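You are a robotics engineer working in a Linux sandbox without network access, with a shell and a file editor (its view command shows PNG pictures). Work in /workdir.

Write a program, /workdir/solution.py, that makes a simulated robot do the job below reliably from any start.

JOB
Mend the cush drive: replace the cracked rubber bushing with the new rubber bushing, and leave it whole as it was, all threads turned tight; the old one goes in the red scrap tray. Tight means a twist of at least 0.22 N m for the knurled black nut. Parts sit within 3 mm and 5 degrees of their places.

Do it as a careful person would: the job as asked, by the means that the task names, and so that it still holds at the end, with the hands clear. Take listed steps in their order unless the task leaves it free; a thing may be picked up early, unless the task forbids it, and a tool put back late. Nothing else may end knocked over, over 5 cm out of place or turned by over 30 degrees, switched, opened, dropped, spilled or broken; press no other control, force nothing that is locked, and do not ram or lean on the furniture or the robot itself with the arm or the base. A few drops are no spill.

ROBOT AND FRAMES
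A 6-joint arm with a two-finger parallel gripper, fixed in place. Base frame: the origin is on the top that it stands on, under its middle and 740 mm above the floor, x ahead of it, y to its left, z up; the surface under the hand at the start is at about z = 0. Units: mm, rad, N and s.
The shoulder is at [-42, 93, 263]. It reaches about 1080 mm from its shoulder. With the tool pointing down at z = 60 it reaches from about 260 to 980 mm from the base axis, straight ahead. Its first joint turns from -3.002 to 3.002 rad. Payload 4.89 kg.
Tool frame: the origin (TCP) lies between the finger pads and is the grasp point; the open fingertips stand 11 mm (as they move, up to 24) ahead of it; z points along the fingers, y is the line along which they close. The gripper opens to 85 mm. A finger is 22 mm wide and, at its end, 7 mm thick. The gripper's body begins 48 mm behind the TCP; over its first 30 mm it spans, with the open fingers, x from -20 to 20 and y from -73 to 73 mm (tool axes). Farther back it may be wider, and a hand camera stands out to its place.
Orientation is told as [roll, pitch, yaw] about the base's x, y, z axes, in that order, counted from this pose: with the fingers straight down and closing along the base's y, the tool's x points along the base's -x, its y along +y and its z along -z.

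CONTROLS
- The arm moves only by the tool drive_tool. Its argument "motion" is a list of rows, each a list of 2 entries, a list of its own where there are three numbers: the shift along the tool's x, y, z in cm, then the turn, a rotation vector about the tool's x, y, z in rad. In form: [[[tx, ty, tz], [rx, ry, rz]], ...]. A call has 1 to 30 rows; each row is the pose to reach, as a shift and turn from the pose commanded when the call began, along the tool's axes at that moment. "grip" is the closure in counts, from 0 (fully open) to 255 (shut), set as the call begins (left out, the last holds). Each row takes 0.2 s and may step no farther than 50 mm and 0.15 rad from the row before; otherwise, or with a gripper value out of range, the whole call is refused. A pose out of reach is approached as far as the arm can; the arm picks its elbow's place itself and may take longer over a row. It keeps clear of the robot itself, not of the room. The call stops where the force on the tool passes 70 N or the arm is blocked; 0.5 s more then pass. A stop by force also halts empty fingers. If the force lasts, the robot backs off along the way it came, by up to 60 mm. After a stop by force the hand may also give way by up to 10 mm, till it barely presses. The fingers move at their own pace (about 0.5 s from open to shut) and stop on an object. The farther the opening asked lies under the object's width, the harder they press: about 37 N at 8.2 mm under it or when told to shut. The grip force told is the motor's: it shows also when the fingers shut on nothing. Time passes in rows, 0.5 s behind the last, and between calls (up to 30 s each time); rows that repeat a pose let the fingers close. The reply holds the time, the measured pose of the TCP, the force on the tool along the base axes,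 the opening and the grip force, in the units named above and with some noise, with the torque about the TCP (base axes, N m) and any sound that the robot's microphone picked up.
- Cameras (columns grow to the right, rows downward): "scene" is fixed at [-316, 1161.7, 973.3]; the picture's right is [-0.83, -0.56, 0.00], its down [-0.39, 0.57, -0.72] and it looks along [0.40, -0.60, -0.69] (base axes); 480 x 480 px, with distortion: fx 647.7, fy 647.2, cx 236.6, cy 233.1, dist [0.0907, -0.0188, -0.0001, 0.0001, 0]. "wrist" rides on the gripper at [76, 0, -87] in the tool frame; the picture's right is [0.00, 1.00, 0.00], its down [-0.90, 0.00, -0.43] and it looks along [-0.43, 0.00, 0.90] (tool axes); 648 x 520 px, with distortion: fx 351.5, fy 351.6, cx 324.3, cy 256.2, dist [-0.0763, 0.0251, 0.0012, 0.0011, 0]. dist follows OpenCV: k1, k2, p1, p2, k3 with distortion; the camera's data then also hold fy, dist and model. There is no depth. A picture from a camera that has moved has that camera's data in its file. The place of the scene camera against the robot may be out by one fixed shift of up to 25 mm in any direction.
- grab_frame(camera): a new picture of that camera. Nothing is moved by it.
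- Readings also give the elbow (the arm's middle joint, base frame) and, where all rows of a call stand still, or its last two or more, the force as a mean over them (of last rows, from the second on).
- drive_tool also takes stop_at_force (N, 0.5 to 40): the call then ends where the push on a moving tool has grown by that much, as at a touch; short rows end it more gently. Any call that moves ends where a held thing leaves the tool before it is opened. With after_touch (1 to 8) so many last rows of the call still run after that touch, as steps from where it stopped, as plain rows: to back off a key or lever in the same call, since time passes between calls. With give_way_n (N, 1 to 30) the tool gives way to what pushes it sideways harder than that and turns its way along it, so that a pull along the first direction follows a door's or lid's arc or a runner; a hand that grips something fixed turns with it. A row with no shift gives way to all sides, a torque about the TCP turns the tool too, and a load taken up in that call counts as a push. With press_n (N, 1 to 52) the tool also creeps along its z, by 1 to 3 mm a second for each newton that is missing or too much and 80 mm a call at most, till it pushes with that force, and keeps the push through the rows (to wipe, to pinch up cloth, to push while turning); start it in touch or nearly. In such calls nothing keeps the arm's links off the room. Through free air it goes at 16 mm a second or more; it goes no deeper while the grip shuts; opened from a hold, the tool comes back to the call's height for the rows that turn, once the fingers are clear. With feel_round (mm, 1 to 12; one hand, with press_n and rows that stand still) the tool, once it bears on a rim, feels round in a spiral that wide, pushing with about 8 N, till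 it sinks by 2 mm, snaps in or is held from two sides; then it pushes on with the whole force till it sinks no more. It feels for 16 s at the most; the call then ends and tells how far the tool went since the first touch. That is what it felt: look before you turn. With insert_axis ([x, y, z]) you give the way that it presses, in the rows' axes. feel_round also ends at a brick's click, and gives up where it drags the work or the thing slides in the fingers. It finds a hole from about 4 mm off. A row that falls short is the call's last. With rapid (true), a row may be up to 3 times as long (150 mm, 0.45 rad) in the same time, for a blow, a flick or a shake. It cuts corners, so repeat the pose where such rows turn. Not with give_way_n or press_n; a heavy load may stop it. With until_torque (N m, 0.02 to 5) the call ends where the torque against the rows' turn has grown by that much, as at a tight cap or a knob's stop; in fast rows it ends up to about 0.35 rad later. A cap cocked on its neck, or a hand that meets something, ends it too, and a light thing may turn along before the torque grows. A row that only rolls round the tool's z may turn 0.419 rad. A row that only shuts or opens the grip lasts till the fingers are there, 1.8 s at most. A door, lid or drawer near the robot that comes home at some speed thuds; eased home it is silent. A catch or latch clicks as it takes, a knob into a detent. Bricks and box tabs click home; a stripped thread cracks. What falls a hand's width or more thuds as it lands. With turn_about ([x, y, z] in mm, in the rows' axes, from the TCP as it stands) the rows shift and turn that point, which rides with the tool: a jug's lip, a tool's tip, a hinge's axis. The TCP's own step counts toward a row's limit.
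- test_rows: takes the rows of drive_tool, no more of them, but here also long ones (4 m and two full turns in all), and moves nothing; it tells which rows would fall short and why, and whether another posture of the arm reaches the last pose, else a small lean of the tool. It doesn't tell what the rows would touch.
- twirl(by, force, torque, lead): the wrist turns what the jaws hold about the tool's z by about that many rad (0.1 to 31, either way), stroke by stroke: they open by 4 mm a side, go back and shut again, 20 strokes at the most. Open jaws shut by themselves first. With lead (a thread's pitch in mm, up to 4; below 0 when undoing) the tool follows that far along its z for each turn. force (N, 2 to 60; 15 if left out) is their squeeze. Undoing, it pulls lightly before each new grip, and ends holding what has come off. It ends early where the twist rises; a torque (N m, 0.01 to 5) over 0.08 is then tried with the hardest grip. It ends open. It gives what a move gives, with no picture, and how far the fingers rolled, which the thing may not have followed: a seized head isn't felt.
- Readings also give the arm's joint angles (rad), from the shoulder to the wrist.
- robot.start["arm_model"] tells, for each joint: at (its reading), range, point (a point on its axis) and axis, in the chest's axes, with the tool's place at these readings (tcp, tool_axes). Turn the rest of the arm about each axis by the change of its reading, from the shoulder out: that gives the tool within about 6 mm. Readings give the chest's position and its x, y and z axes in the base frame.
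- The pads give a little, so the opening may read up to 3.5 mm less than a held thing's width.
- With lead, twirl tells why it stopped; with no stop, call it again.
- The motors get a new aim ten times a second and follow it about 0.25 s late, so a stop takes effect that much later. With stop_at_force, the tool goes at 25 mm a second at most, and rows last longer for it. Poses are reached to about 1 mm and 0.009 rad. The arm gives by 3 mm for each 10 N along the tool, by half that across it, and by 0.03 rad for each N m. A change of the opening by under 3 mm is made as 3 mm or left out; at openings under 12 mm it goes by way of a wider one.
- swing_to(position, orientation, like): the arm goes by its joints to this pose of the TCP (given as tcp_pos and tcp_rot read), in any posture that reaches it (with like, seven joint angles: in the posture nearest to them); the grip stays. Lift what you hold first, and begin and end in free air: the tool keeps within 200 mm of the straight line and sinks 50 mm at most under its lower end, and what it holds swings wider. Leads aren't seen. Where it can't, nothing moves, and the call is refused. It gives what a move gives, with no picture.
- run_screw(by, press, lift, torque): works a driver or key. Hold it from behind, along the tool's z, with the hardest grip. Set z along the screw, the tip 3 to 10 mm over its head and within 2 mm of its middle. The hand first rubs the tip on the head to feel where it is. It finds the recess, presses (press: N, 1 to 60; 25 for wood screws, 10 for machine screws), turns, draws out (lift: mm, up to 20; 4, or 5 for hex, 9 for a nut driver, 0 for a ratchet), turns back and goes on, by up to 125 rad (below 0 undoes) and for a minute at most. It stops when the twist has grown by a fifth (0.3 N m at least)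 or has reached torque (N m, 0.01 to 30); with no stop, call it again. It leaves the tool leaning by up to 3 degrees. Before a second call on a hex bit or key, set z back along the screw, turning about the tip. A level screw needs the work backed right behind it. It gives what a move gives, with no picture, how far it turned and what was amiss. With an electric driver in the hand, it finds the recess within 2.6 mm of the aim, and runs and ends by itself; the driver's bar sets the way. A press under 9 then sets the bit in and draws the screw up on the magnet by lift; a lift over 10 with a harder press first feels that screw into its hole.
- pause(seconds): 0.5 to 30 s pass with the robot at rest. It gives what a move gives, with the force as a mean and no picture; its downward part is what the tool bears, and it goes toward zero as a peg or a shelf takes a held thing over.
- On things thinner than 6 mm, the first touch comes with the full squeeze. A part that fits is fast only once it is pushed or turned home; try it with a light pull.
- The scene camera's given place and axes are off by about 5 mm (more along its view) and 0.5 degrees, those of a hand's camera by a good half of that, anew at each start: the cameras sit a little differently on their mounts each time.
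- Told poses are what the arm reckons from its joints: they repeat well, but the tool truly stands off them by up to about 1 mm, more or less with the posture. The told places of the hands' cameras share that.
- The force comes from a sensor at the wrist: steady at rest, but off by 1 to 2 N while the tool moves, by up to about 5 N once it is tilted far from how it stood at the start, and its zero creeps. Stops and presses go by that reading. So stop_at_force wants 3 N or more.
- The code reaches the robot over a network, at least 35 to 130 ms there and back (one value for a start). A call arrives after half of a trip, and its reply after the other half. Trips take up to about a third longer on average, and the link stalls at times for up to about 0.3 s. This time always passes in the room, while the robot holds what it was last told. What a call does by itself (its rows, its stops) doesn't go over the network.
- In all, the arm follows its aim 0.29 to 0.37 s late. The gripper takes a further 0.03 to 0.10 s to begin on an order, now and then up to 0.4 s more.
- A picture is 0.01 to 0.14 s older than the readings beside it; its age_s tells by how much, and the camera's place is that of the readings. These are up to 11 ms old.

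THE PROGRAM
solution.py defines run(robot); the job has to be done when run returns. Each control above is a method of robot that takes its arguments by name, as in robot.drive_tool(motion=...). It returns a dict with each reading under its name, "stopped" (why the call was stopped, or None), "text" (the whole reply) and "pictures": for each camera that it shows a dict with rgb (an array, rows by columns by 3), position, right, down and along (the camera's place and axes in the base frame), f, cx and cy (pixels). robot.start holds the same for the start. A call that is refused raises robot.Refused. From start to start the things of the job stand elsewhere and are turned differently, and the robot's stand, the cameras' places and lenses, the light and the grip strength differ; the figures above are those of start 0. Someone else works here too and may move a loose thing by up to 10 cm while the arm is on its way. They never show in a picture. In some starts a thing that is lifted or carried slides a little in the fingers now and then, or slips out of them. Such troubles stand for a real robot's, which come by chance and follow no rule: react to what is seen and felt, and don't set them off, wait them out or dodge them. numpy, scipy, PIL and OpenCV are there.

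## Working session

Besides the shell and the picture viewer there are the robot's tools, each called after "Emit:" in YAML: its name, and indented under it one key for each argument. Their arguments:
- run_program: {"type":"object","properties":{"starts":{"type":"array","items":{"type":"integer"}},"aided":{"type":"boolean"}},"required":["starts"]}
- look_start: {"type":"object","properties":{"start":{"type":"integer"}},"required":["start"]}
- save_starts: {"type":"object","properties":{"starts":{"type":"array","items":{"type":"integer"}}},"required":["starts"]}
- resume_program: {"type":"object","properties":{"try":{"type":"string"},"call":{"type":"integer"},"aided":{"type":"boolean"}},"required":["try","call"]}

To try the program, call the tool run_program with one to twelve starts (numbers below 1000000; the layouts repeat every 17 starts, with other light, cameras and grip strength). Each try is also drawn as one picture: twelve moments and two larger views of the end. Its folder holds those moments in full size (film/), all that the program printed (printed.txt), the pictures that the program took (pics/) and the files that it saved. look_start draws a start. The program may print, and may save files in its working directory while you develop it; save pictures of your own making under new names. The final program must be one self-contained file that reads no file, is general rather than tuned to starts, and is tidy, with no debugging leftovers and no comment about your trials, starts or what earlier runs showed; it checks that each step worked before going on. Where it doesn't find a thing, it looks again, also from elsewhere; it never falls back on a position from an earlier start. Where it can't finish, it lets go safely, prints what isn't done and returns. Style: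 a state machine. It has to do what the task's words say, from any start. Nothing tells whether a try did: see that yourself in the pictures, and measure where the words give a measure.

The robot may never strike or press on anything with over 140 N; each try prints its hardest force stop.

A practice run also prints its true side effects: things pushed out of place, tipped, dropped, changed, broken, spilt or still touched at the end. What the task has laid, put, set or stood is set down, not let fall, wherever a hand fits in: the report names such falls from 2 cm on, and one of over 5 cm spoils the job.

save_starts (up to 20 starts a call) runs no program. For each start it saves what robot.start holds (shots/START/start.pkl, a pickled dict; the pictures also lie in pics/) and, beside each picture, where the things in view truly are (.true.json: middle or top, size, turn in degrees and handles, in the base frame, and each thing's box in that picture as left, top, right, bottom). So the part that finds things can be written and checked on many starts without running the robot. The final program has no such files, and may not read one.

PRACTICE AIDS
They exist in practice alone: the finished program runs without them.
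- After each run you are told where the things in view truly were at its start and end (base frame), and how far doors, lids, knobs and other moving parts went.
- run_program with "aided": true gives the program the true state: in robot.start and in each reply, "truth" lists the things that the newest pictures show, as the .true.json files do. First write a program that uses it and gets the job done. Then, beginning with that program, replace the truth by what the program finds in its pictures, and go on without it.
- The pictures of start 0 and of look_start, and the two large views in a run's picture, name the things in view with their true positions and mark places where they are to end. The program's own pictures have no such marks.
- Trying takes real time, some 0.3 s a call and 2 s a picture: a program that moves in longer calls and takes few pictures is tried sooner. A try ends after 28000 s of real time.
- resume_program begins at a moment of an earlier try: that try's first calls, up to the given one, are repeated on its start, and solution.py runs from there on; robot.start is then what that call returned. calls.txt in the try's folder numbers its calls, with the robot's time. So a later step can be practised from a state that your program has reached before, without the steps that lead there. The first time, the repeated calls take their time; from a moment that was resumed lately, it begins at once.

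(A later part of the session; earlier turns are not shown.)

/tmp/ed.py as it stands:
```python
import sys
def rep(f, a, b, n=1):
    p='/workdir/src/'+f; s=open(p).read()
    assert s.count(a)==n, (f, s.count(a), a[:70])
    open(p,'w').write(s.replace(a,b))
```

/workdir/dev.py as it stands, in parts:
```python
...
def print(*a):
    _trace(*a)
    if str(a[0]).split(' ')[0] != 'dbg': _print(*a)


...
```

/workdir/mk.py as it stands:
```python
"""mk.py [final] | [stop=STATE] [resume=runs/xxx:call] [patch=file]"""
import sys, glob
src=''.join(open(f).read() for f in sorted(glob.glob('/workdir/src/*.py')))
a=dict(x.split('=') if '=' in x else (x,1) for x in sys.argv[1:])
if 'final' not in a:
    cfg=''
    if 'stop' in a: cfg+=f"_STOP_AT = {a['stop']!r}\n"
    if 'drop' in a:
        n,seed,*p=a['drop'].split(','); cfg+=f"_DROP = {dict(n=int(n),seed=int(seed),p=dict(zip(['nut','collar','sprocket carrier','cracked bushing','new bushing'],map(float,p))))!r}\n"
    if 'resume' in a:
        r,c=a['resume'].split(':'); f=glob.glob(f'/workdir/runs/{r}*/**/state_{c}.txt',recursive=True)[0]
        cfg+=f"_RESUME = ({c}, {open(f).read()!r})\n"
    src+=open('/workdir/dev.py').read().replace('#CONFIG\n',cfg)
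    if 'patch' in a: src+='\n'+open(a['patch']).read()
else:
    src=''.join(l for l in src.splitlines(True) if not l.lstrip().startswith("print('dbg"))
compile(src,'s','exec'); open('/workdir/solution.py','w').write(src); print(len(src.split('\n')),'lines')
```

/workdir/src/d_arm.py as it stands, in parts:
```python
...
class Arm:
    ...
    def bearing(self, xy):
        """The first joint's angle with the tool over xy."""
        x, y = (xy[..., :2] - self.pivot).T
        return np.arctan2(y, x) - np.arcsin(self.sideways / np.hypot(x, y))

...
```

```bash
cd /tmp; python3 - <<'E'
from ed import rep
rep('d_arm.py',"np.arcsin(self.sideways / np.hypot(x, y))","np.arcsin(np.clip(self.sideways / np.hypot(x, y), -1, 1))")
E
cd /workdir; python3 /tmp/v5.py | grep -v ^dbg | tail -12; python3 mk.py patch=/tmp/p4.py
```

```text
33 robot [550, -144] [-152, -52] 135 0.07 | [-152, -52] -105 0.03 | [172, -140] -120 0.29 | 0.85 carrier [36, -196] new [-226, 2] 165 0.03
    (18.6, 75.0, 0.0, 8.0) (1.3, -180.0, 0.0, 4.0) (3.7, -180.0, 0.0, 8.0) (1.4, -180.0, -0.25, 0.0) (1.9, 0.0, -0.25, -4.0) (2.2, 90.0, -0.25, -4.0)
34 robot [600, -97] [-152, 0] 135 0.08 | [-156, -36] -90 0.03 | [112, -144] -165 0.12 | 0.87 carrier [-33, -196] new [6, 124] -105 0.04
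    (2.7, -90.0, -0.25, -4.0) (1.3, 180.0, 0.0, 4.0) (3.7, 180.0, 0.0, 8.0) (1.4, 180.0, -0.25, 0.0) (2.1, 165.0, 0.25, 0.0) (2.2, 90.0, -0.25, -4.0)
35 robot [-557, -112] [-153, -40] 75 0.07 | [-153, -40] 105 0.04 | [-153, -40] -75 0.08 | 0.77 carrier [-26, -195] new [115, 81] -105 0.03
    (2.7, 90.0, 0.25, 4.0) (2.4, 0.0, 0.25, -4.0) (4.4, 0.0, 0.25, -4.0) (1.6, 0.0, 0.25, 0.0) (1.8, 0.0, -0.25, -4.0) (2.2, 90.0, -0.25, -4.0)
36 robot [-557, 88] [-156, -25] 75 0.08 | [-156, -25] 105 0.03 | [-156, -25] 90 0.09 | 0.84 carrier [37, -195] new [-80, -108] 75 0.01
    (2.7, 90.0, 0.25, 4.0) (1.8, -165.0, 0.0, 4.0) (4.5, 0.0, 0.25, -8.0) (1.6, 0.0, 0.25, 0.0) (1.8, 0.0, -0.25, -4.0) (2.3, 90.0, -0.25, -4.0)
37 robot [-557, -113] [-153, 34] 30 0.06 | [-153, 34] 90 0.03 | [-153, 34] -105 0.17 | 0.9 carrier [104, -190] new [-33, -161] 15 0.01
    (2.7, 90.0, 0.25, 4.0) (2.5, 0.0, 0.25, -4.0) (4.8, 0.0, 0.25, -8.0) (1.6, 0.0, 0.25, 0.0) (1.8, 0.0, -0.25, -4.0) (2.3, 90.0, -0.25, -4.0)
38 robot [558, 53] [-156, -14] -120 0.07 | [-156, -14] -90 0.04 | [-178, 14] -90 0.13 | 0.89 carrier [3, -195] new [-108, -117] 45 0.03
    (3.0, -90.0, 0.0, -4.0) (1.4, -180.0, 0.0, 4.0) (3.9, -180.0, 0.0, 8.0) (1.4, -180.0, -0.25, 0.0) (2.1, -180.0, 0.25, 4.0) (2.2, 90.0, -0.25, -4.0)
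1746 lines
```

Emit:
run_program:
  starts: [31,33,35,37,39,40,45,46]
  aided: true

```text
start 31: the program ran to its end; ended at 1894 s after 1177 calls; force stops 0; side effects: none; picture: runs/038_start31/film.png
truly, at the start (base frame, mm): new rubber bushing middle [348.0, 360.0, 16.0], turned 40.0 degrees; gold sprocket carrier middle [357.0, 491.0, 78.0], turned -135.0 degrees; axle collar middle [357.0, 491.0, 108.0], turned -135.0 degrees; knurled black nut middle [357.0, 491.0, 124.0], turned -135.0 degrees; cracked rubber bushing middle [315.0, 491.0, 61.0], turned -135.0 degrees; red scrap tray inside top [198.0, 354.0, 4.0], turned -135.0 degrees; leaflet middle [488.0, 238.0, 133.0], turned -144.0 degrees; red scrap tray middle [198.0, 354.0, 15.0], turned -135.0 degrees
truly, at the end (base frame, mm): new rubber bushing middle [348.0, 360.0, 16.0], turned 40.0 degrees; black rubber bushing middle [356.0, 450.0, 61.0], turned -135.0 degrees; black rubber bushing middle [398.0, 492.0, 61.0], turned -135.0 degrees; gold sprocket carrier middle [357.0, 492.0, 78.0], turned -135.0 degrees; axle collar middle [396.0, 353.0, 13.0], turned -128.0 degrees; knurled black nut middle [441.0, 625.0, 7.0], turned -49.0 degrees; cracked rubber bushing middle [314.0, 492.0, 61.0], turned -135.0 degrees; red scrap tray inside top [198.0, 353.0, 4.0], turned -135.0 degrees; leaflet middle [488.0, 237.0, 133.0], turned -144.0 degrees; red scrap tray middle [198.0, 353.0, 15.0], turned -135.0 degrees; small yellow marked gear middle [25.0, 484.0, 9.0], turned -140.0 degrees
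SEARCH (collar): a pose was out of reach

start 33: the program ran to its end; ended at 1771 s after 1144 calls; force stops 0; side effects: none; picture: runs/038_start33/film.png
truly, at the start (base frame, mm): new rubber bushing middle [207.0, 775.0, 16.0], turned -93.0 degrees; black rubber bushing middle [175.0, 580.0, 61.0], turned -90.0 degrees; gold sprocket carrier middle [205.0, 550.0, 78.0], turned -90.0 degrees; axle collar middle [205.0, 550.0, 108.0], turned -90.0 degrees; knurled black nut middle [205.0, 550.0, 124.0], turned -90.0 degrees; red scrap tray inside top [190.0, 340.0, 4.0], turned -90.0 degrees; blue brake shoes box middle [-5.0, 770.0, 16.0], turned -88.0 degrees; leaflet middle [423.0, 497.0, 133.0], turned -90.0 degrees
truly, at the end (base frame, mm): new rubber bushing middle [207.0, 775.0, 16.0], turned -93.0 degrees; black rubber bushing middle [176.0, 580.0, 61.0], turned -90.0 degrees; gold sprocket carrier middle [205.0, 550.0, 78.0], turned -91.0 degrees; axle collar middle [66.0, 378.0, 9.0], turned 58.0 degrees; knurled black nut middle [704.0, 606.0, 16.0], turned 130.0 degrees; red scrap tray inside top [190.0, 337.0, 4.0], turned -91.0 degrees; leaflet middle [426.0, 497.0, 133.0], turned -90.0 degrees; red scrap tray middle [190.0, 337.0, 15.0], turned -91.0 degrees; blue brake shoes box middle [-5.0, 770.0, 16.0], turned -88.0 degrees
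SEARCH (collar): a pose was out of reach
SEARCH (collar): a pose was out of reach
SEARCH (collar): a pose was out of reach
SEARCH (collar): a pose was out of reach
SEARCH (collar): a pose was out of reach
SEARCH (nut): a pose was out of reach
SEARCH (nut): a pose was out of reach
SEARCH (nut): a pose was out of reach
SEARCH (nut): a pose was out of reach
SEARCH (nut): a pose was out of reach
SEARCH (nut): a pose was out of reach

start 35: the program ran to its end; ended at 1864 s after 1193 calls; force stops 0; side effects: none; picture: runs/038_start35/film.png
truly, at the start (base frame, mm): new rubber bushing middle [671.0, -338.0, 16.0], turned 127.0 degrees; gold sprocket carrier middle [534.0, -315.0, 78.0], turned -45.0 degrees; axle collar middle [534.0, -315.0, 108.0], turned -45.0 degrees; knurled black nut middle [534.0, -315.0, 124.0], turned -45.0 degrees; cracked rubber bushing middle [534.0, -357.0, 61.0], turned -45.0 degrees; red scrap tray inside top [672.0, -474.0, 4.0], turned -45.0 degrees; blue brake shoes box middle [230.0, -308.0, 16.0], turned -43.0 degrees
truly, at the end (base frame, mm): new rubber bushing middle [671.0, -338.0, 16.0], turned 127.0 degrees; gold sprocket carrier middle [534.0, -315.0, 78.0], turned -46.0 degrees; axle collar middle [576.0, -271.0, 101.0], turned -120.0 degrees; knurled black nut middle [398.0, -235.0, 7.0], turned 25.0 degrees; cracked rubber bushing middle [534.0, -357.0, 61.0], turned -45.0 degrees; red scrap tray inside top [674.0, -477.0, 4.0], turned -46.0 degrees; leaflet middle [737.0, -140.0, 133.0], turned -43.0 degrees; red scrap tray middle [674.0, -477.0, 15.0], turned -46.0 degrees; blue brake shoes box middle [230.0, -308.0, 16.0], turned -43.0 degrees
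FIT (collar): the part slipped out of the fingers
PARK (collar): the part slipped out of the fingers
FIT (collar): the part slipped out of the fingers
PARK (collar): the part slipped out of the fingers
PARK (collar): the part slipped out of the fingers

start 37: the program ran to its end; ended at 2086 s after 1299 calls; force stops 0; side effects: none; picture: runs/038_start37/film.png
truly, at the start (base frame, mm): new rubber bushing middle [398.0, -404.0, 16.0], turned 25.0 degrees; black rubber bushing middle [576.0, -315.0, 61.0], turned -45.0 degrees; black rubber bushing middle [492.0, -315.0, 61.0], turned -45.0 degrees; gold sprocket carrier middle [534.0, -315.0, 78.0], turned -45.0 degrees; axle collar middle [534.0, -315.0, 108.0], turned -45.0 degrees; knurled black nut middle [534.0, -315.0, 124.0], turned -45.0 degrees; cracked rubber bushing middle [534.0, -357.0, 61.0], turned -45.0 degrees; red scrap tray inside top [672.0, -474.0, 4.0], turned -45.0 degrees; blue brake shoes box middle [230.0, -308.0, 16.0], turned -43.0 degrees; leaflet middle [699.0, -62.0, 133.0], turned -61.0 degrees
truly, at the end (base frame, mm): new rubber bushing middle [398.0, -404.0, 16.0], turned 25.0 degrees; black rubber bushing middle [576.0, -316.0, 61.0], turned -45.0 degrees; black rubber bushing middle [492.0, -314.0, 61.0], turned -44.0 degrees; gold sprocket carrier middle [534.0, -315.0, 78.0], turned -46.0 degrees; axle collar middle [615.0, -412.0, 13.0], turned -73.0 degrees; knurled black nut middle [450.0, -182.0, 7.0], turned -4.0 degrees; cracked rubber bushing middle [533.0, -357.0, 61.0], turned -45.0 degrees; red scrap tray inside top [672.0, -475.0, 4.0], turned -45.0 degrees; red scrap tray middle [672.0, -475.0, 15.0], turned -45.0 degrees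; small yellow marked gear middle [541.0, -647.0, 9.0], turned -51.0 degrees; leaflet middle [699.0, -62.0, 133.0], turned -61.0 degrees; blue brake shoes box middle [230.0, -308.0, 16.0], turned -43.0 degrees

start 39: the program ran to its end; ended at 2851 s after 1632 calls; force stops 0; side effects: none; picture: runs/038_start39/film.png
truly, at the start (base frame, mm): new rubber bushing middle [463.0, -138.0, 16.0], turned -42.0 degrees; black rubber bushing middle [570.0, -174.0, 61.0], turned 0.0 degrees; gold sprocket carrier middle [600.0, -145.0, 78.0], turned 0.0 degrees; axle collar middle [600.0, -145.0, 108.0], turned 0.0 degrees; knurled black nut middle [600.0, -145.0, 124.0], turned 0.0 degrees; red scrap tray inside top [810.0, -160.0, 4.0], turned 0.0 degrees; blue brake shoes box middle [380.0, -355.0, 16.0], turned 2.0 degrees
truly, at the end (base frame, mm): new rubber bushing middle [454.0, -135.0, 16.0], turned -28.0 degrees; black rubber bushing middle [571.0, -175.0, 61.0], turned 0.0 degrees; gold sprocket carrier middle [600.0, -145.0, 78.0], turned 1.0 degrees; axle collar middle [712.0, -289.0, 13.0], turned 60.0 degrees; knurled black nut middle [501.0, -183.0, 7.0], turned -53.0 degrees; red scrap tray inside top [822.0, -161.0, 4.0], turned 0.0 degrees; red scrap tray middle [822.0, -161.0, 15.0], turned 0.0 degrees; leaflet middle [709.0, 156.0, 133.0], turned 7.0 degrees; blue brake shoes box middle [380.0, -355.0, 16.0], turned 2.0 degrees

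start 40: the program ran to its end; ended at 1593 s after 999 calls; force stops 0; side effects: none; picture: runs/038_start40/film.png
truly, at the start (base frame, mm): new rubber bushing middle [311.0, -394.0, 16.0], turned -98.0 degrees; black rubber bushing middle [414.0, -392.0, 61.0], turned 135.0 degrees; black rubber bushing middle [498.0, -392.0, 61.0], turned 135.0 degrees; gold sprocket carrier middle [456.0, -392.0, 78.0], turned 135.0 degrees; axle collar middle [456.0, -392.0, 108.0], turned 135.0 degrees; knurled black nut middle [456.0, -392.0, 124.0], turned 135.0 degrees; red scrap tray inside top [318.0, -233.0, 4.0], turned 135.0 degrees; leaflet middle [240.0, -617.0, 133.0], turned 133.0 degrees; red scrap tray middle [318.0, -233.0, 15.0], turned 135.0 degrees
truly, at the end (base frame, mm): new rubber bushing middle [311.0, -394.0, 16.0], turned -98.0 degrees; black rubber bushing middle [499.0, -392.0, 61.0], turned 135.0 degrees; gold sprocket carrier middle [456.0, -392.0, 78.0], turned 134.0 degrees; axle collar middle [475.0, -427.0, 101.0], turned -143.0 degrees; knurled black nut middle [581.0, -489.0, 7.0], turned -134.0 degrees; red scrap tray inside top [318.0, -233.0, 4.0], turned 135.0 degrees; red scrap tray middle [318.0, -233.0, 15.0], turned 135.0 degrees; leaflet middle [240.0, -617.0, 133.0], turned 133.0 degrees; blue brake shoes box middle [760.0, -400.0, 16.0], turned 137.0 degrees
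PICK_UP (collar): it has been moved

start 45: the program ran to its end; ended at 2576 s after 1557 calls; force stops 0; side effects: none; picture: runs/038_start45/film.png
truly, at the start (base frame, mm): new rubber bushing middle [745.0, 52.0, 16.0], turned -122.0 degrees; black rubber bushing middle [630.0, 125.0, 61.0], turned -180.0 degrees; gold sprocket carrier middle [600.0, 95.0, 78.0], turned -180.0 degrees; axle collar middle [600.0, 95.0, 108.0], turned -180.0 degrees; knurled black nut middle [600.0, 95.0, 124.0], turned -180.0 degrees; cracked rubber bushing middle [570.0, 125.0, 61.0], turned -180.0 degrees; red scrap tray inside top [390.0, 110.0, 4.0], turned -180.0 degrees; small yellow marked gear middle [360.0, 325.0, 9.0], turned 175.0 degrees; red scrap tray middle [390.0, 110.0, 15.0], turned -180.0 degrees; blue brake shoes box middle [820.0, 305.0, 16.0], turned -178.0 degrees
truly, at the end (base frame, mm): new rubber bushing middle [745.0, 52.0, 16.0], turned -122.0 degrees; black rubber bushing middle [630.0, 125.0, 61.0], turned 180.0 degrees; gold sprocket carrier middle [600.0, 95.0, 78.0], turned -180.0 degrees; axle collar middle [649.0, 98.0, 105.0], turned -89.0 degrees; knurled black nut middle [753.0, 146.0, 7.0], turned -98.0 degrees; red scrap tray inside top [389.0, 110.0, 4.0], turned 180.0 degrees; leaflet middle [689.0, -173.0, 133.0], turned -165.0 degrees; red scrap tray middle [389.0, 110.0, 15.0], turned 180.0 degrees; blue brake shoes box middle [820.0, 305.0, 16.0], turned -178.0 degrees
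FISH_OUT (collar): the part slipped out of the fingers
FISH_OUT (collar): the fingers missed it
TIP_OVER (collar): the part slipped out of the fingers
PICK_UP (collar): it is not where it was

start 46: the program ran to its end; ended at 2918 s after 1685 calls; force stops 0; side effects: none; picture: runs/038_start46/film.png
truly, at the start (base frame, mm): new rubber bushing middle [645.0, -273.0, 16.0], turned 76.0 degrees; black rubber bushing middle [492.0, -399.0, 61.0], turned 135.0 degrees; black rubber bushing middle [534.0, -357.0, 61.0], turned 135.0 degrees; gold sprocket carrier middle [492.0, -357.0, 78.0], turned 135.0 degrees; axle collar middle [492.0, -357.0, 108.0], turned 135.0 degrees; knurled black nut middle [492.0, -357.0, 124.0], turned 135.0 degrees; cracked rubber bushing middle [492.0, -315.0, 61.0], turned 135.0 degrees; red scrap tray inside top [354.0, -198.0, 4.0], turned 135.0 degrees; small yellow marked gear middle [484.0, -25.0, 9.0], turned 130.0 degrees; red scrap tray middle [354.0, -198.0, 15.0], turned 135.0 degrees
truly, at the end (base frame, mm): 
PICK_UP (nut): it is not where it was
FISH_OUT (nut): the fingers missed it
```

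```bash
cd /workdir; cat > /tmp/a10.py <<'E'
import glob,sys,re
AB={'REVIEW':'r','PICK_UP':'P','TAKE_ASLANT':'A','TIP_OVER':'T','FISH_OUT':'F','PARK':'k','SEARCH':'S','TAKE_OUT':'O','RECOVER':'!','FIT':'','UNSCREW':'U','GIVE_UP':'G','TAKE_LEANING':'L'}
for d in sorted(sum([glob.glob(f'runs/{p}*') for p in sys.argv[1:]],[])):
    out=d[5:]+': '
    for l in open(d+'/trace.txt'):
        if l.startswith('dbg EXP'):
            m=re.match(r'dbg EXP (\w+) side (\d+) r (\d+) (.*)',l)
            out+=' | '+((m[1][0]+' '+m[4].replace('.0','').replace(' ','')+' ') if m else 'GONE')
        elif l.startswith('== '): out+=AB.get(l.split()[1],'')
    print(out)
E
python3 /tmp/a10.py 038; grep -B6 "SEARCH (collar): a pose" runs/038_start33/trace.txt | head -24 | cut -c1-330
```

```text
038_start31: UkrOkrPr | c ([-57,4],101,180) FkrSPr | c ([28,-2],102,114) FkrSPAFkrPATrPr | c ([-46,159],9,0) PFkrPr | c ([6,156],9,0) PFkrSPr | c ([-55,-2],105,90) FkrSPAFkrPATrPr | c ([43,168],9,0) PFkrPr | c ([-32,-10],101,6) FkrS!rSPr | c ([126,-48],13,90) PAFkrPAFkrPATrPr | c ([-144,2],13,90) PAFkrPAFkrPATrPr | c ([0,58],101,0) FkrPr | c ([70,126],13,90) 
038_start33: UkrOkrFkrPr | c ([94,-14],9,0) FkrFkrS!rS!rS!rS!rS!rG | GONEPr | n ([100,-1],7,180) FkrSPATrPATrSPATrPATrSPr | n ([-3,122],16,60) FkrPr | n ([59,108],7,0) FkrPr | n ([-23,7],103,41) FkrPr | n ([108,-4],17,90) FkrPATrPr | n ([62,-2],99,1) FkrPr | n ([-57,499],16,90) S!rS!rS!rS!rS!rS!rG | GONE
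038_start35: UkrOkrP!rSPr | c ([-28,1],102,64) Fk!rSPATrPr | c ([29,3],102,52) FkrP!rFkrPr | c ([111,-61],9,180) Pr | c ([40,153],9,0) Pr | c None FkrPr | c ([-165,-3],9,180) Pr | c ([28,1],102,116) FkrSPAFkrPATrPr | c ([102,5],9,0) FkrPr | c ([129,11],13,90) PAFkrSPAFkrPAFk!rPAFkrPATrPr | c ([-59,-2],105,87) FkrPAFk!rFkrPATrPr | c ([-1,61],101,179) 
038_start37: UkrOkrPr | c ([10,25],102,67) FkrSPAFkrPAFkrPAFkrPAFkrPAFkrPAFkrPAFkrPATrPr | c ([137,-104],13,90) PATrPr | c ([-199,-166],13,90) FkrPAFkrPATrPr | c ([56,2],105,92) FkrPAFkrPATrPr | c ([-41,-3],101,0) FkrPr | c ([54,1],101,180) FkrSPr | c ([37,134],9,0) PFkrPr | c ([-59,-0],101,1) FkrPr | c ([101,-13],9,180) FkrSPr | c ([-112,-4],9,0) FkrPr | c ([127,-13],13,90) 
038_start39: UkrOkrPr | c ([159,133],13,90) PAFkrSPATrPr | c ([113,63],13,90) PATrSPr | c None FkrSPr | c ([131,-47],13,90) FkrPAFkrPAFkrPAFkrPATrPr | c ([114,19],13,90) FkrSPAFkrPAFkrPATrPr | c ([108,193],13,90) FkrPAFkrPAFkrPAFkrPAFkrPAFkrPAFkrPAFkrPAFkrPAFkrPAFkrG | GONEPr | n ([-18,54],99,180) FkrSPATrPATrSPr | n ([111,10],7,0) FkrSPr | n ([-7,25],103,31) FkrPr | n ([-11,156],7,0) PFkrPr | n ([-99,-39],7,180) 
038_start40: UkrOkrPr | c ([95,9],9,180) FkrSPr | c ([2,52],101,180) FkrSPr | c ([124,2],9,180) FkrSPr | c ([-96,-9],9,0) FkrSPr | c ([-6,40],105,88) FkrSPATrPr | c ([-153,-97],13,90) PAFkrSPATrP!rPr | c ([-1,46],101,0) FkrPr | c ([49,-1],101,180) FkrSPr | c ([-220,16],13,90) PATrPr | c ([-93,60],13,90) FkrPATrPr | c ([-38,12],101,0) 
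038_start45: UkrOkrPr | c ([-47,-1],101,180) FkrSPr | c ([-61,-0],101,179) FkrSPr | c ([91,-22],13,90) FkrSPAFkrPATrFkrSPr | c ([-94,-14],13,90) F!rFkrPr | c ([-1,60],105,87) FkrSPAFkrPAF!rPAT!rPAFkrPAFkrPATrPr | c ([56,-1],105,90) FkrPAFkrPATrFkrSPr | c ([-239,55],13,90) PAFkrPAFkrPATrPr | c ([0,56],105,90) FkrPAFkrPATrPr | c ([-143,-8],13,90) PAFkrPAFkrPATrPr | c ([-190,18],9,0) P!rFkrPr | c ([-50,-3],105,90) 
038_start46: UkrOkrPr | c ([-154,-69],13,90) PAFkrSPAFkrPAFkrPAFkrPAFkrPAFkrPAFkrPAFkrPAFkrPAFkrPAFkrG | GONEPr | n ([-204,56],7,180) PATrPATrSPr | n None P!rFkrPATrPATrPAF!rPATrPATrPr | n ([114,-8],7,0) FkrPr | n ([22,7],103,43) FkrPr | n ([9,146],7,0) PFkrPr | n ([-10,33],101,8) FkrPr | n ([42,-3],99,180) FkrSPATrPATrPATrPATrSPATrPATrSPATrPATrPATrPATrG | GONE
-- collar LOST LYING [ 65. 379.] foot 0.0 yaw 86 goal BENCH tries 3 (after call 232)
== SEARCH collar (after call 232)
dbg lying 0.53
dbg make_out 0.32 -0.63 -0.59 None
dbg make_out 0.98 -0.57 -0.24 Sighting(xy=array([ 64. , 377.5]), stance=<Stance.UPRIGHT: 1>, yaw=0.0)
  233 t403.5 6r  p[70.4,385.8,339.1] r[-0.002,0.002,2.679] q-1.5 F[-0.8,-0.1,-0.4] T0.0 w85.1  ["out of reach,approached as far as the arm can: row 5 (row 5: the arm would meet the robot's body; short by 11.0 mm and 0.0 rad)"]
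SEARCH (collar): a pose was out of reach
--
-- collar LOST LYING [ 65. 379.] foot 0.0 yaw 86 goal BENCH tries 5 (after call 251)
== SEARCH collar (after call 251)
dbg lying 0.54
dbg make_out 0.26 -0.69 -0.65 None
dbg make_out 1.0 -0.58 -0.24 Sighting(xy=array([ 64.1, 377.3]), stance=<Stance.UPRIGHT: 1>, yaw=0.0)
  252 t428.0 6r  p[70.6,386.2,339.5] r[-0.004,-0.002,2.679] q-1.5 F[-1.8,0.3,-0.4] T0.0 w85.1  ["out of reach,approached as far as the arm can: row 5 (row 5: the arm would meet the robot's body; short by 11.0 mm and 0.0 rad)"]
SEARCH (collar): a pose was out of reach
--
-- collar LOST LYING [ 65. 379.] foot 0.0 yaw 86 goal BENCH tries 7 (after call 270)
== SEARCH collar (after call 270)
dbg lying 0.54
dbg make_out 0.26 -0.73 -0.68 None
dbg make_out 1.0 -0.58 -0.24 Sighting(xy=array([ 64. , 377.8]), stance=<Stance.UPRIGHT: 1>, yaw=0.0)
  271 t452.5 6r  p[69.6,385.1,339.9] r[0.0,0.004,2.686] q-1.5 F[-0.4,0.2,-0.5] T-0.02 w85.1  ["out of reach,approached as far as the arm can: row 5 (row 5: the arm would meet the robot's body; short by 10.0 mm and 0.0 rad)"]
SEARCH (collar): a pose was out of reach
--
```

```bash
cd /workdir; awk '/EXP nut side.*42.0, -3.0/,0' runs/038_start46/trace.txt | grep -E "^-- |dbg take|dbg leave|^== T" | cut -c1-120 | head -32; echo; awk '/EXP collar/,0' runs/038_start46/trace.txt | awk '/== TAKE_ASLANT/{c++} c==2||c==3' | grep -E "^-- |dbg take|dbg fish|255|make_out|^== [TF]" | cut -c1-170 | head -24
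```

```text
-- nut ASTRAY LYING [ 464.  -323.7] foot 82.0 yaw 0 goal HOME tries 1 (after call 1252)
-- nut HAND LYING [ 464.  -323.7] foot 82.0 yaw 0 goal BENCH tries 1 (after call 1260)
-- nut LOST LYING [ 618.8 -445. ] foot 82.0 yaw -114 goal BENCH tries 2 (after call 1282)
-- nut BENCH INVERTED [ 618.7 -444.9] foot 0.0 yaw 0 goal BENCH tries 2 (after call 1286)
-- nut BENCH INVERTED [ 618.7 -444.9] foot 0.0 yaw 0 goal HOME tries 2 (after call 1286)
== TAKE_ASLANT nut (after call 1288)
dbg take 0.05
== TIP_OVER nut (after call 1296)
dbg leave 0.43 wrist -1.2
-- nut BENCH LYING [ 444.  -147.7] foot 0.0 yaw 210 goal HOME tries 3 (after call 1325)
== TAKE_ASLANT nut (after call 1328)
dbg take 2.2
== TIP_OVER nut (after call 1336)
dbg leave 0.04 wrist -1.7
-- nut BENCH INVERTED [ 613.  -457.8] foot 0.0 yaw 0 goal HOME tries 4 (after call 1365)
== TAKE_ASLANT nut (after call 1368)
dbg take 0.04
== TIP_OVER nut (after call 1376)
dbg leave 0.44 wrist -1.2
-- nut BENCH LYING [ 445.  -151.7] foot 0.0 yaw 210 goal HOME tries 5 (after call 1405)
== TAKE_ASLANT nut (after call 1408)
dbg take 1.77
== TIP_OVER nut (after call 1416)
dbg leave 0.03 wrist -1.6
-- nut LOST LYING [ 625.4 -438.1] foot 0.0 yaw 21 goal HOME tries 6 (after call 1443)
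-- nut BENCH INVERTED [ 617.7 -444.8] foot 0.0 yaw 0 goal HOME tries 6 (after call 1447)
== TAKE_ASLANT nut (after call 1449)
dbg take 0.05
== TIP_OVER nut (after call 1457)
dbg leave 0.45 wrist -1.2
-- nut BENCH LYING [ 447.  -152.7] foot 0.0 yaw 210 goal HOME tries 7 (after call 1486)
== TAKE_ASLANT nut (after call 1489)

== TAKE_ASLANT collar (after call 175)
dbg take 54.46
== FISH_OUT collar (after call 175)
dbg fish [0.06, 0.79, 0.0, 0.0]
  182 t319.4 2r {'grip': 255} p[549.0,-516.1,23.0] r[0.0,0.003,0.784] q-1.8 F[-0.16,-0.05,2.28] T-0.02 w24.8  
-- collar HAND LYING [ 548.5 -515.7] foot 0.0 yaw 140 goal BENCH tries 2 (after call 183)
dbg make_out 0.36 -0.61 0.27 Sighting(xy=array([ 672. , -367.7]), stance=<Stance.LYING: 2>, yaw=np.float64(2.6179938779914944))
-- collar BENCH LYING [ 672.  -367.7] foot 0.0 yaw 150 goal BENCH tries 3 (after call 206)
-- collar BENCH LYING [ 672.  -367.7] foot 0.0 yaw 150 goal HOME tries 3 (after call 206)
dbg make_out 0.35 -0.61 0.24 Sighting(xy=array([ 672. , -367.7]), stance=<Stance.LYING: 2>, yaw=np.float64(5.759586531581287))
== TAKE_ASLANT collar (after call 209)
dbg take 27.04
== FISH_OUT collar (after call 209)
dbg fish [0.06, 1.05, 0.0, 0.0]
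  216 t378.2 2r {'grip': 255} p[671.6,-368.1,22.9] r[-0.002,-0.002,1.045] q-1.8 F[-0.65,0.2,2.33] T-0.01 w24.8  
-- collar HAND LYING [ 672.  -367.7] foot 0.0 yaw 330 goal BENCH tries 3 (after call 217)
dbg make_out 0.34 -0.62 0.66 Sighting(xy=array([ 551. , -512.7]), stance=<Stance.LYING: 2>, yaw=np.float64(2.443460952792061))
-- collar BENCH LYING [ 551.  -512.7] foot 0.0 yaw 140 goal BENCH tries 4 (after call 241)
-- collar BENCH LYING [ 551.  -512.7] foot 0.0 yaw 140 goal HOME tries 4 (after call 241)
dbg make_out 0.39 -0.62 0.65 Sighting(xy=array([ 551. , -512.7]), stance=<Stance.LYING: 2>, yaw=np.float64(2.443460952792061))
```

```bash
cd /workdir; cat > solution.py <<'E'
import numpy as np
def run(robot):
    p0=np.array(robot.start['tcp_pos']); piv=np.array([60.,0]); first=True
    for z in (24,184,340,500):
        out=[]
        for b in (-80,-50,-20,10,40,65,90):
            lo=None
            for r in (460,430,400,370,340,310,280,250):
                p=np.r_[piv+r*np.array([np.cos(np.radians(b)),np.sin(np.radians(b))]),z]
                via=np.r_[piv+560*np.array([np.cos(np.radians(b)),np.sin(np.radians(b))]),z]
                mid=np.r_[piv+560*np.array([np.cos(np.radians(b)/2+np.arctan2(p0[1],p0[0]-60)/2),np.sin(np.radians(b)/2+np.arctan2(p0[1],p0[0]-60)/2)]),300]
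                rows=[[(((q-p0)*[-1,1,-1])/10).tolist(),[0,0,0]] for q in (mid,via,p)]
                t=robot.test_rows(motion=rows)['text']
                if first: print(t[:300]); first=False
                if 'short by' in t: break
                lo=r
            out.append(lo)
        print(z,out)
E
python3 /tmp/a8.py 038 | cut -c1-200
```

```text
038_start33 leaflet [53, 218, 133] by 2 calls 572 590 PICK_UP tcp [-152, -57, 25] yaw -116 lean -0.002 w 47.1 [[-152, -57, 267], [-18, 33, 267]]
038_start33 red scrap [210, -15, 15] by 3 calls 350 368 PICK_UP tcp [-152, -52, 24] yaw -101 lean -0.002 w 47.1 
038_start35 red scrap [211, -15, 15] by 3 calls 754 773 PICK_UP tcp [-152, 56, 26] yaw 89 lean -0.002 w 40.4 
038_start39 red scrap [210, -15, 15] by 3 calls 388 406 PICK_UP tcp [115, -144, 26] yaw 62 lean -0.002 w 25.5 
038_start39 red scrap [213, -15, 15] by 5 calls 784 802 PICK_UP tcp [-159, 96, 27] yaw 122 lean 0.0 w 26.0 
038_start46 red scrap [209, -15, 15] by 4 calls 655 733 FISH_OUT tcp [125, -2, 20] yaw -180 lean -0.002 w 54.4 
038_start46 red scrap [213, -15, 15] by 6 calls 954 972 PICK_UP tcp [-221, 18, 24] yaw -97 lean 0.0 w 33.7 
```

Emit:
run_program:
  starts: [33,35]
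  aided: true

```text
start 33: the program ran to its end; ended at 10 s after 198 calls; force stops 0; side effects: none; picture: runs/039_start33/film.png
truly, at the start (base frame, mm): new rubber bushing middle [207.0, 775.0, 16.0], turned -93.0 degrees; black rubber bushing middle [175.0, 580.0, 61.0], turned -90.0 degrees; gold sprocket carrier middle [205.0, 550.0, 78.0], turned -90.0 degrees; axle collar middle [205.0, 550.0, 108.0], turned -90.0 degrees; knurled black nut middle [205.0, 550.0, 124.0], turned -90.0 degrees; red scrap tray inside top [190.0, 340.0, 4.0], turned -90.0 degrees; blue brake shoes box middle [-5.0, 770.0, 16.0], turned -88.0 degrees; leaflet middle [423.0, 497.0, 133.0], turned -90.0 degrees
truly, at the end (base frame, mm): new rubber bushing middle [207.0, 775.0, 16.0], turned -93.0 degrees; black rubber bushing middle [175.0, 580.0, 61.0], turned -90.0 degrees; gold sprocket carrier middle [205.0, 550.0, 78.0], turned -90.0 degrees; axle collar middle [205.0, 550.0, 108.0], turned -90.0 degrees; knurled black nut middle [205.0, 550.0, 124.0], turned -90.0 degrees; red scrap tray inside top [190.0, 340.0, 4.0], turned -90.0 degrees; blue brake shoes box middle [-5.0, 770.0, 16.0], turned -88.0 degrees; leaflet middle [423.0, 497.0, 133.0], turned -90.0 degrees
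every row is in reach
24 [310, 310, 310, 310, 310, 310, 310]
184 [250, 250, 250, 250, 250, 310, 340]
340 [250, 250, 250, 250, 250, 400, 400]
500 [250, 250, 250, 250, 250, 400, 400]

start 35: the program ran to its end; ended at 8 s after 198 calls; force stops 0; side effects: none; picture: runs/039_start35/film.png
truly, at the start (base frame, mm): new rubber bushing middle [671.0, -338.0, 16.0], turned 127.0 degrees; gold sprocket carrier middle [534.0, -315.0, 78.0], turned -45.0 degrees; axle collar middle [534.0, -315.0, 108.0], turned -45.0 degrees; knurled black nut middle [534.0, -315.0, 124.0], turned -45.0 degrees; cracked rubber bushing middle [534.0, -357.0, 61.0], turned -45.0 degrees; red scrap tray inside top [672.0, -474.0, 4.0], turned -45.0 degrees; blue brake shoes box middle [230.0, -308.0, 16.0], turned -43.0 degrees
truly, at the end (base frame, mm): new rubber bushing middle [671.0, -338.0, 16.0], turned 127.0 degrees; gold sprocket carrier middle [534.0, -315.0, 78.0], turned -45.0 degrees; axle collar middle [534.0, -315.0, 108.0], turned -45.0 degrees; knurled black nut middle [534.0, -315.0, 124.0], turned -45.0 degrees; cracked rubber bushing middle [534.0, -357.0, 61.0], turned -45.0 degrees; red scrap tray inside top [672.0, -474.0, 4.0], turned -45.0 degrees; blue brake shoes box middle [230.0, -308.0, 16.0], turned -43.0 degrees
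every row is in reach
24 [310, 310, 310, 310, 310, 310, 310]
184 [250, 250, 250, 250, 250, 310, 340]
340 [250, 250, 250, 250, 250, 400, 400]
500 [250, 250, 250, 250, 250, 400, 400]
```

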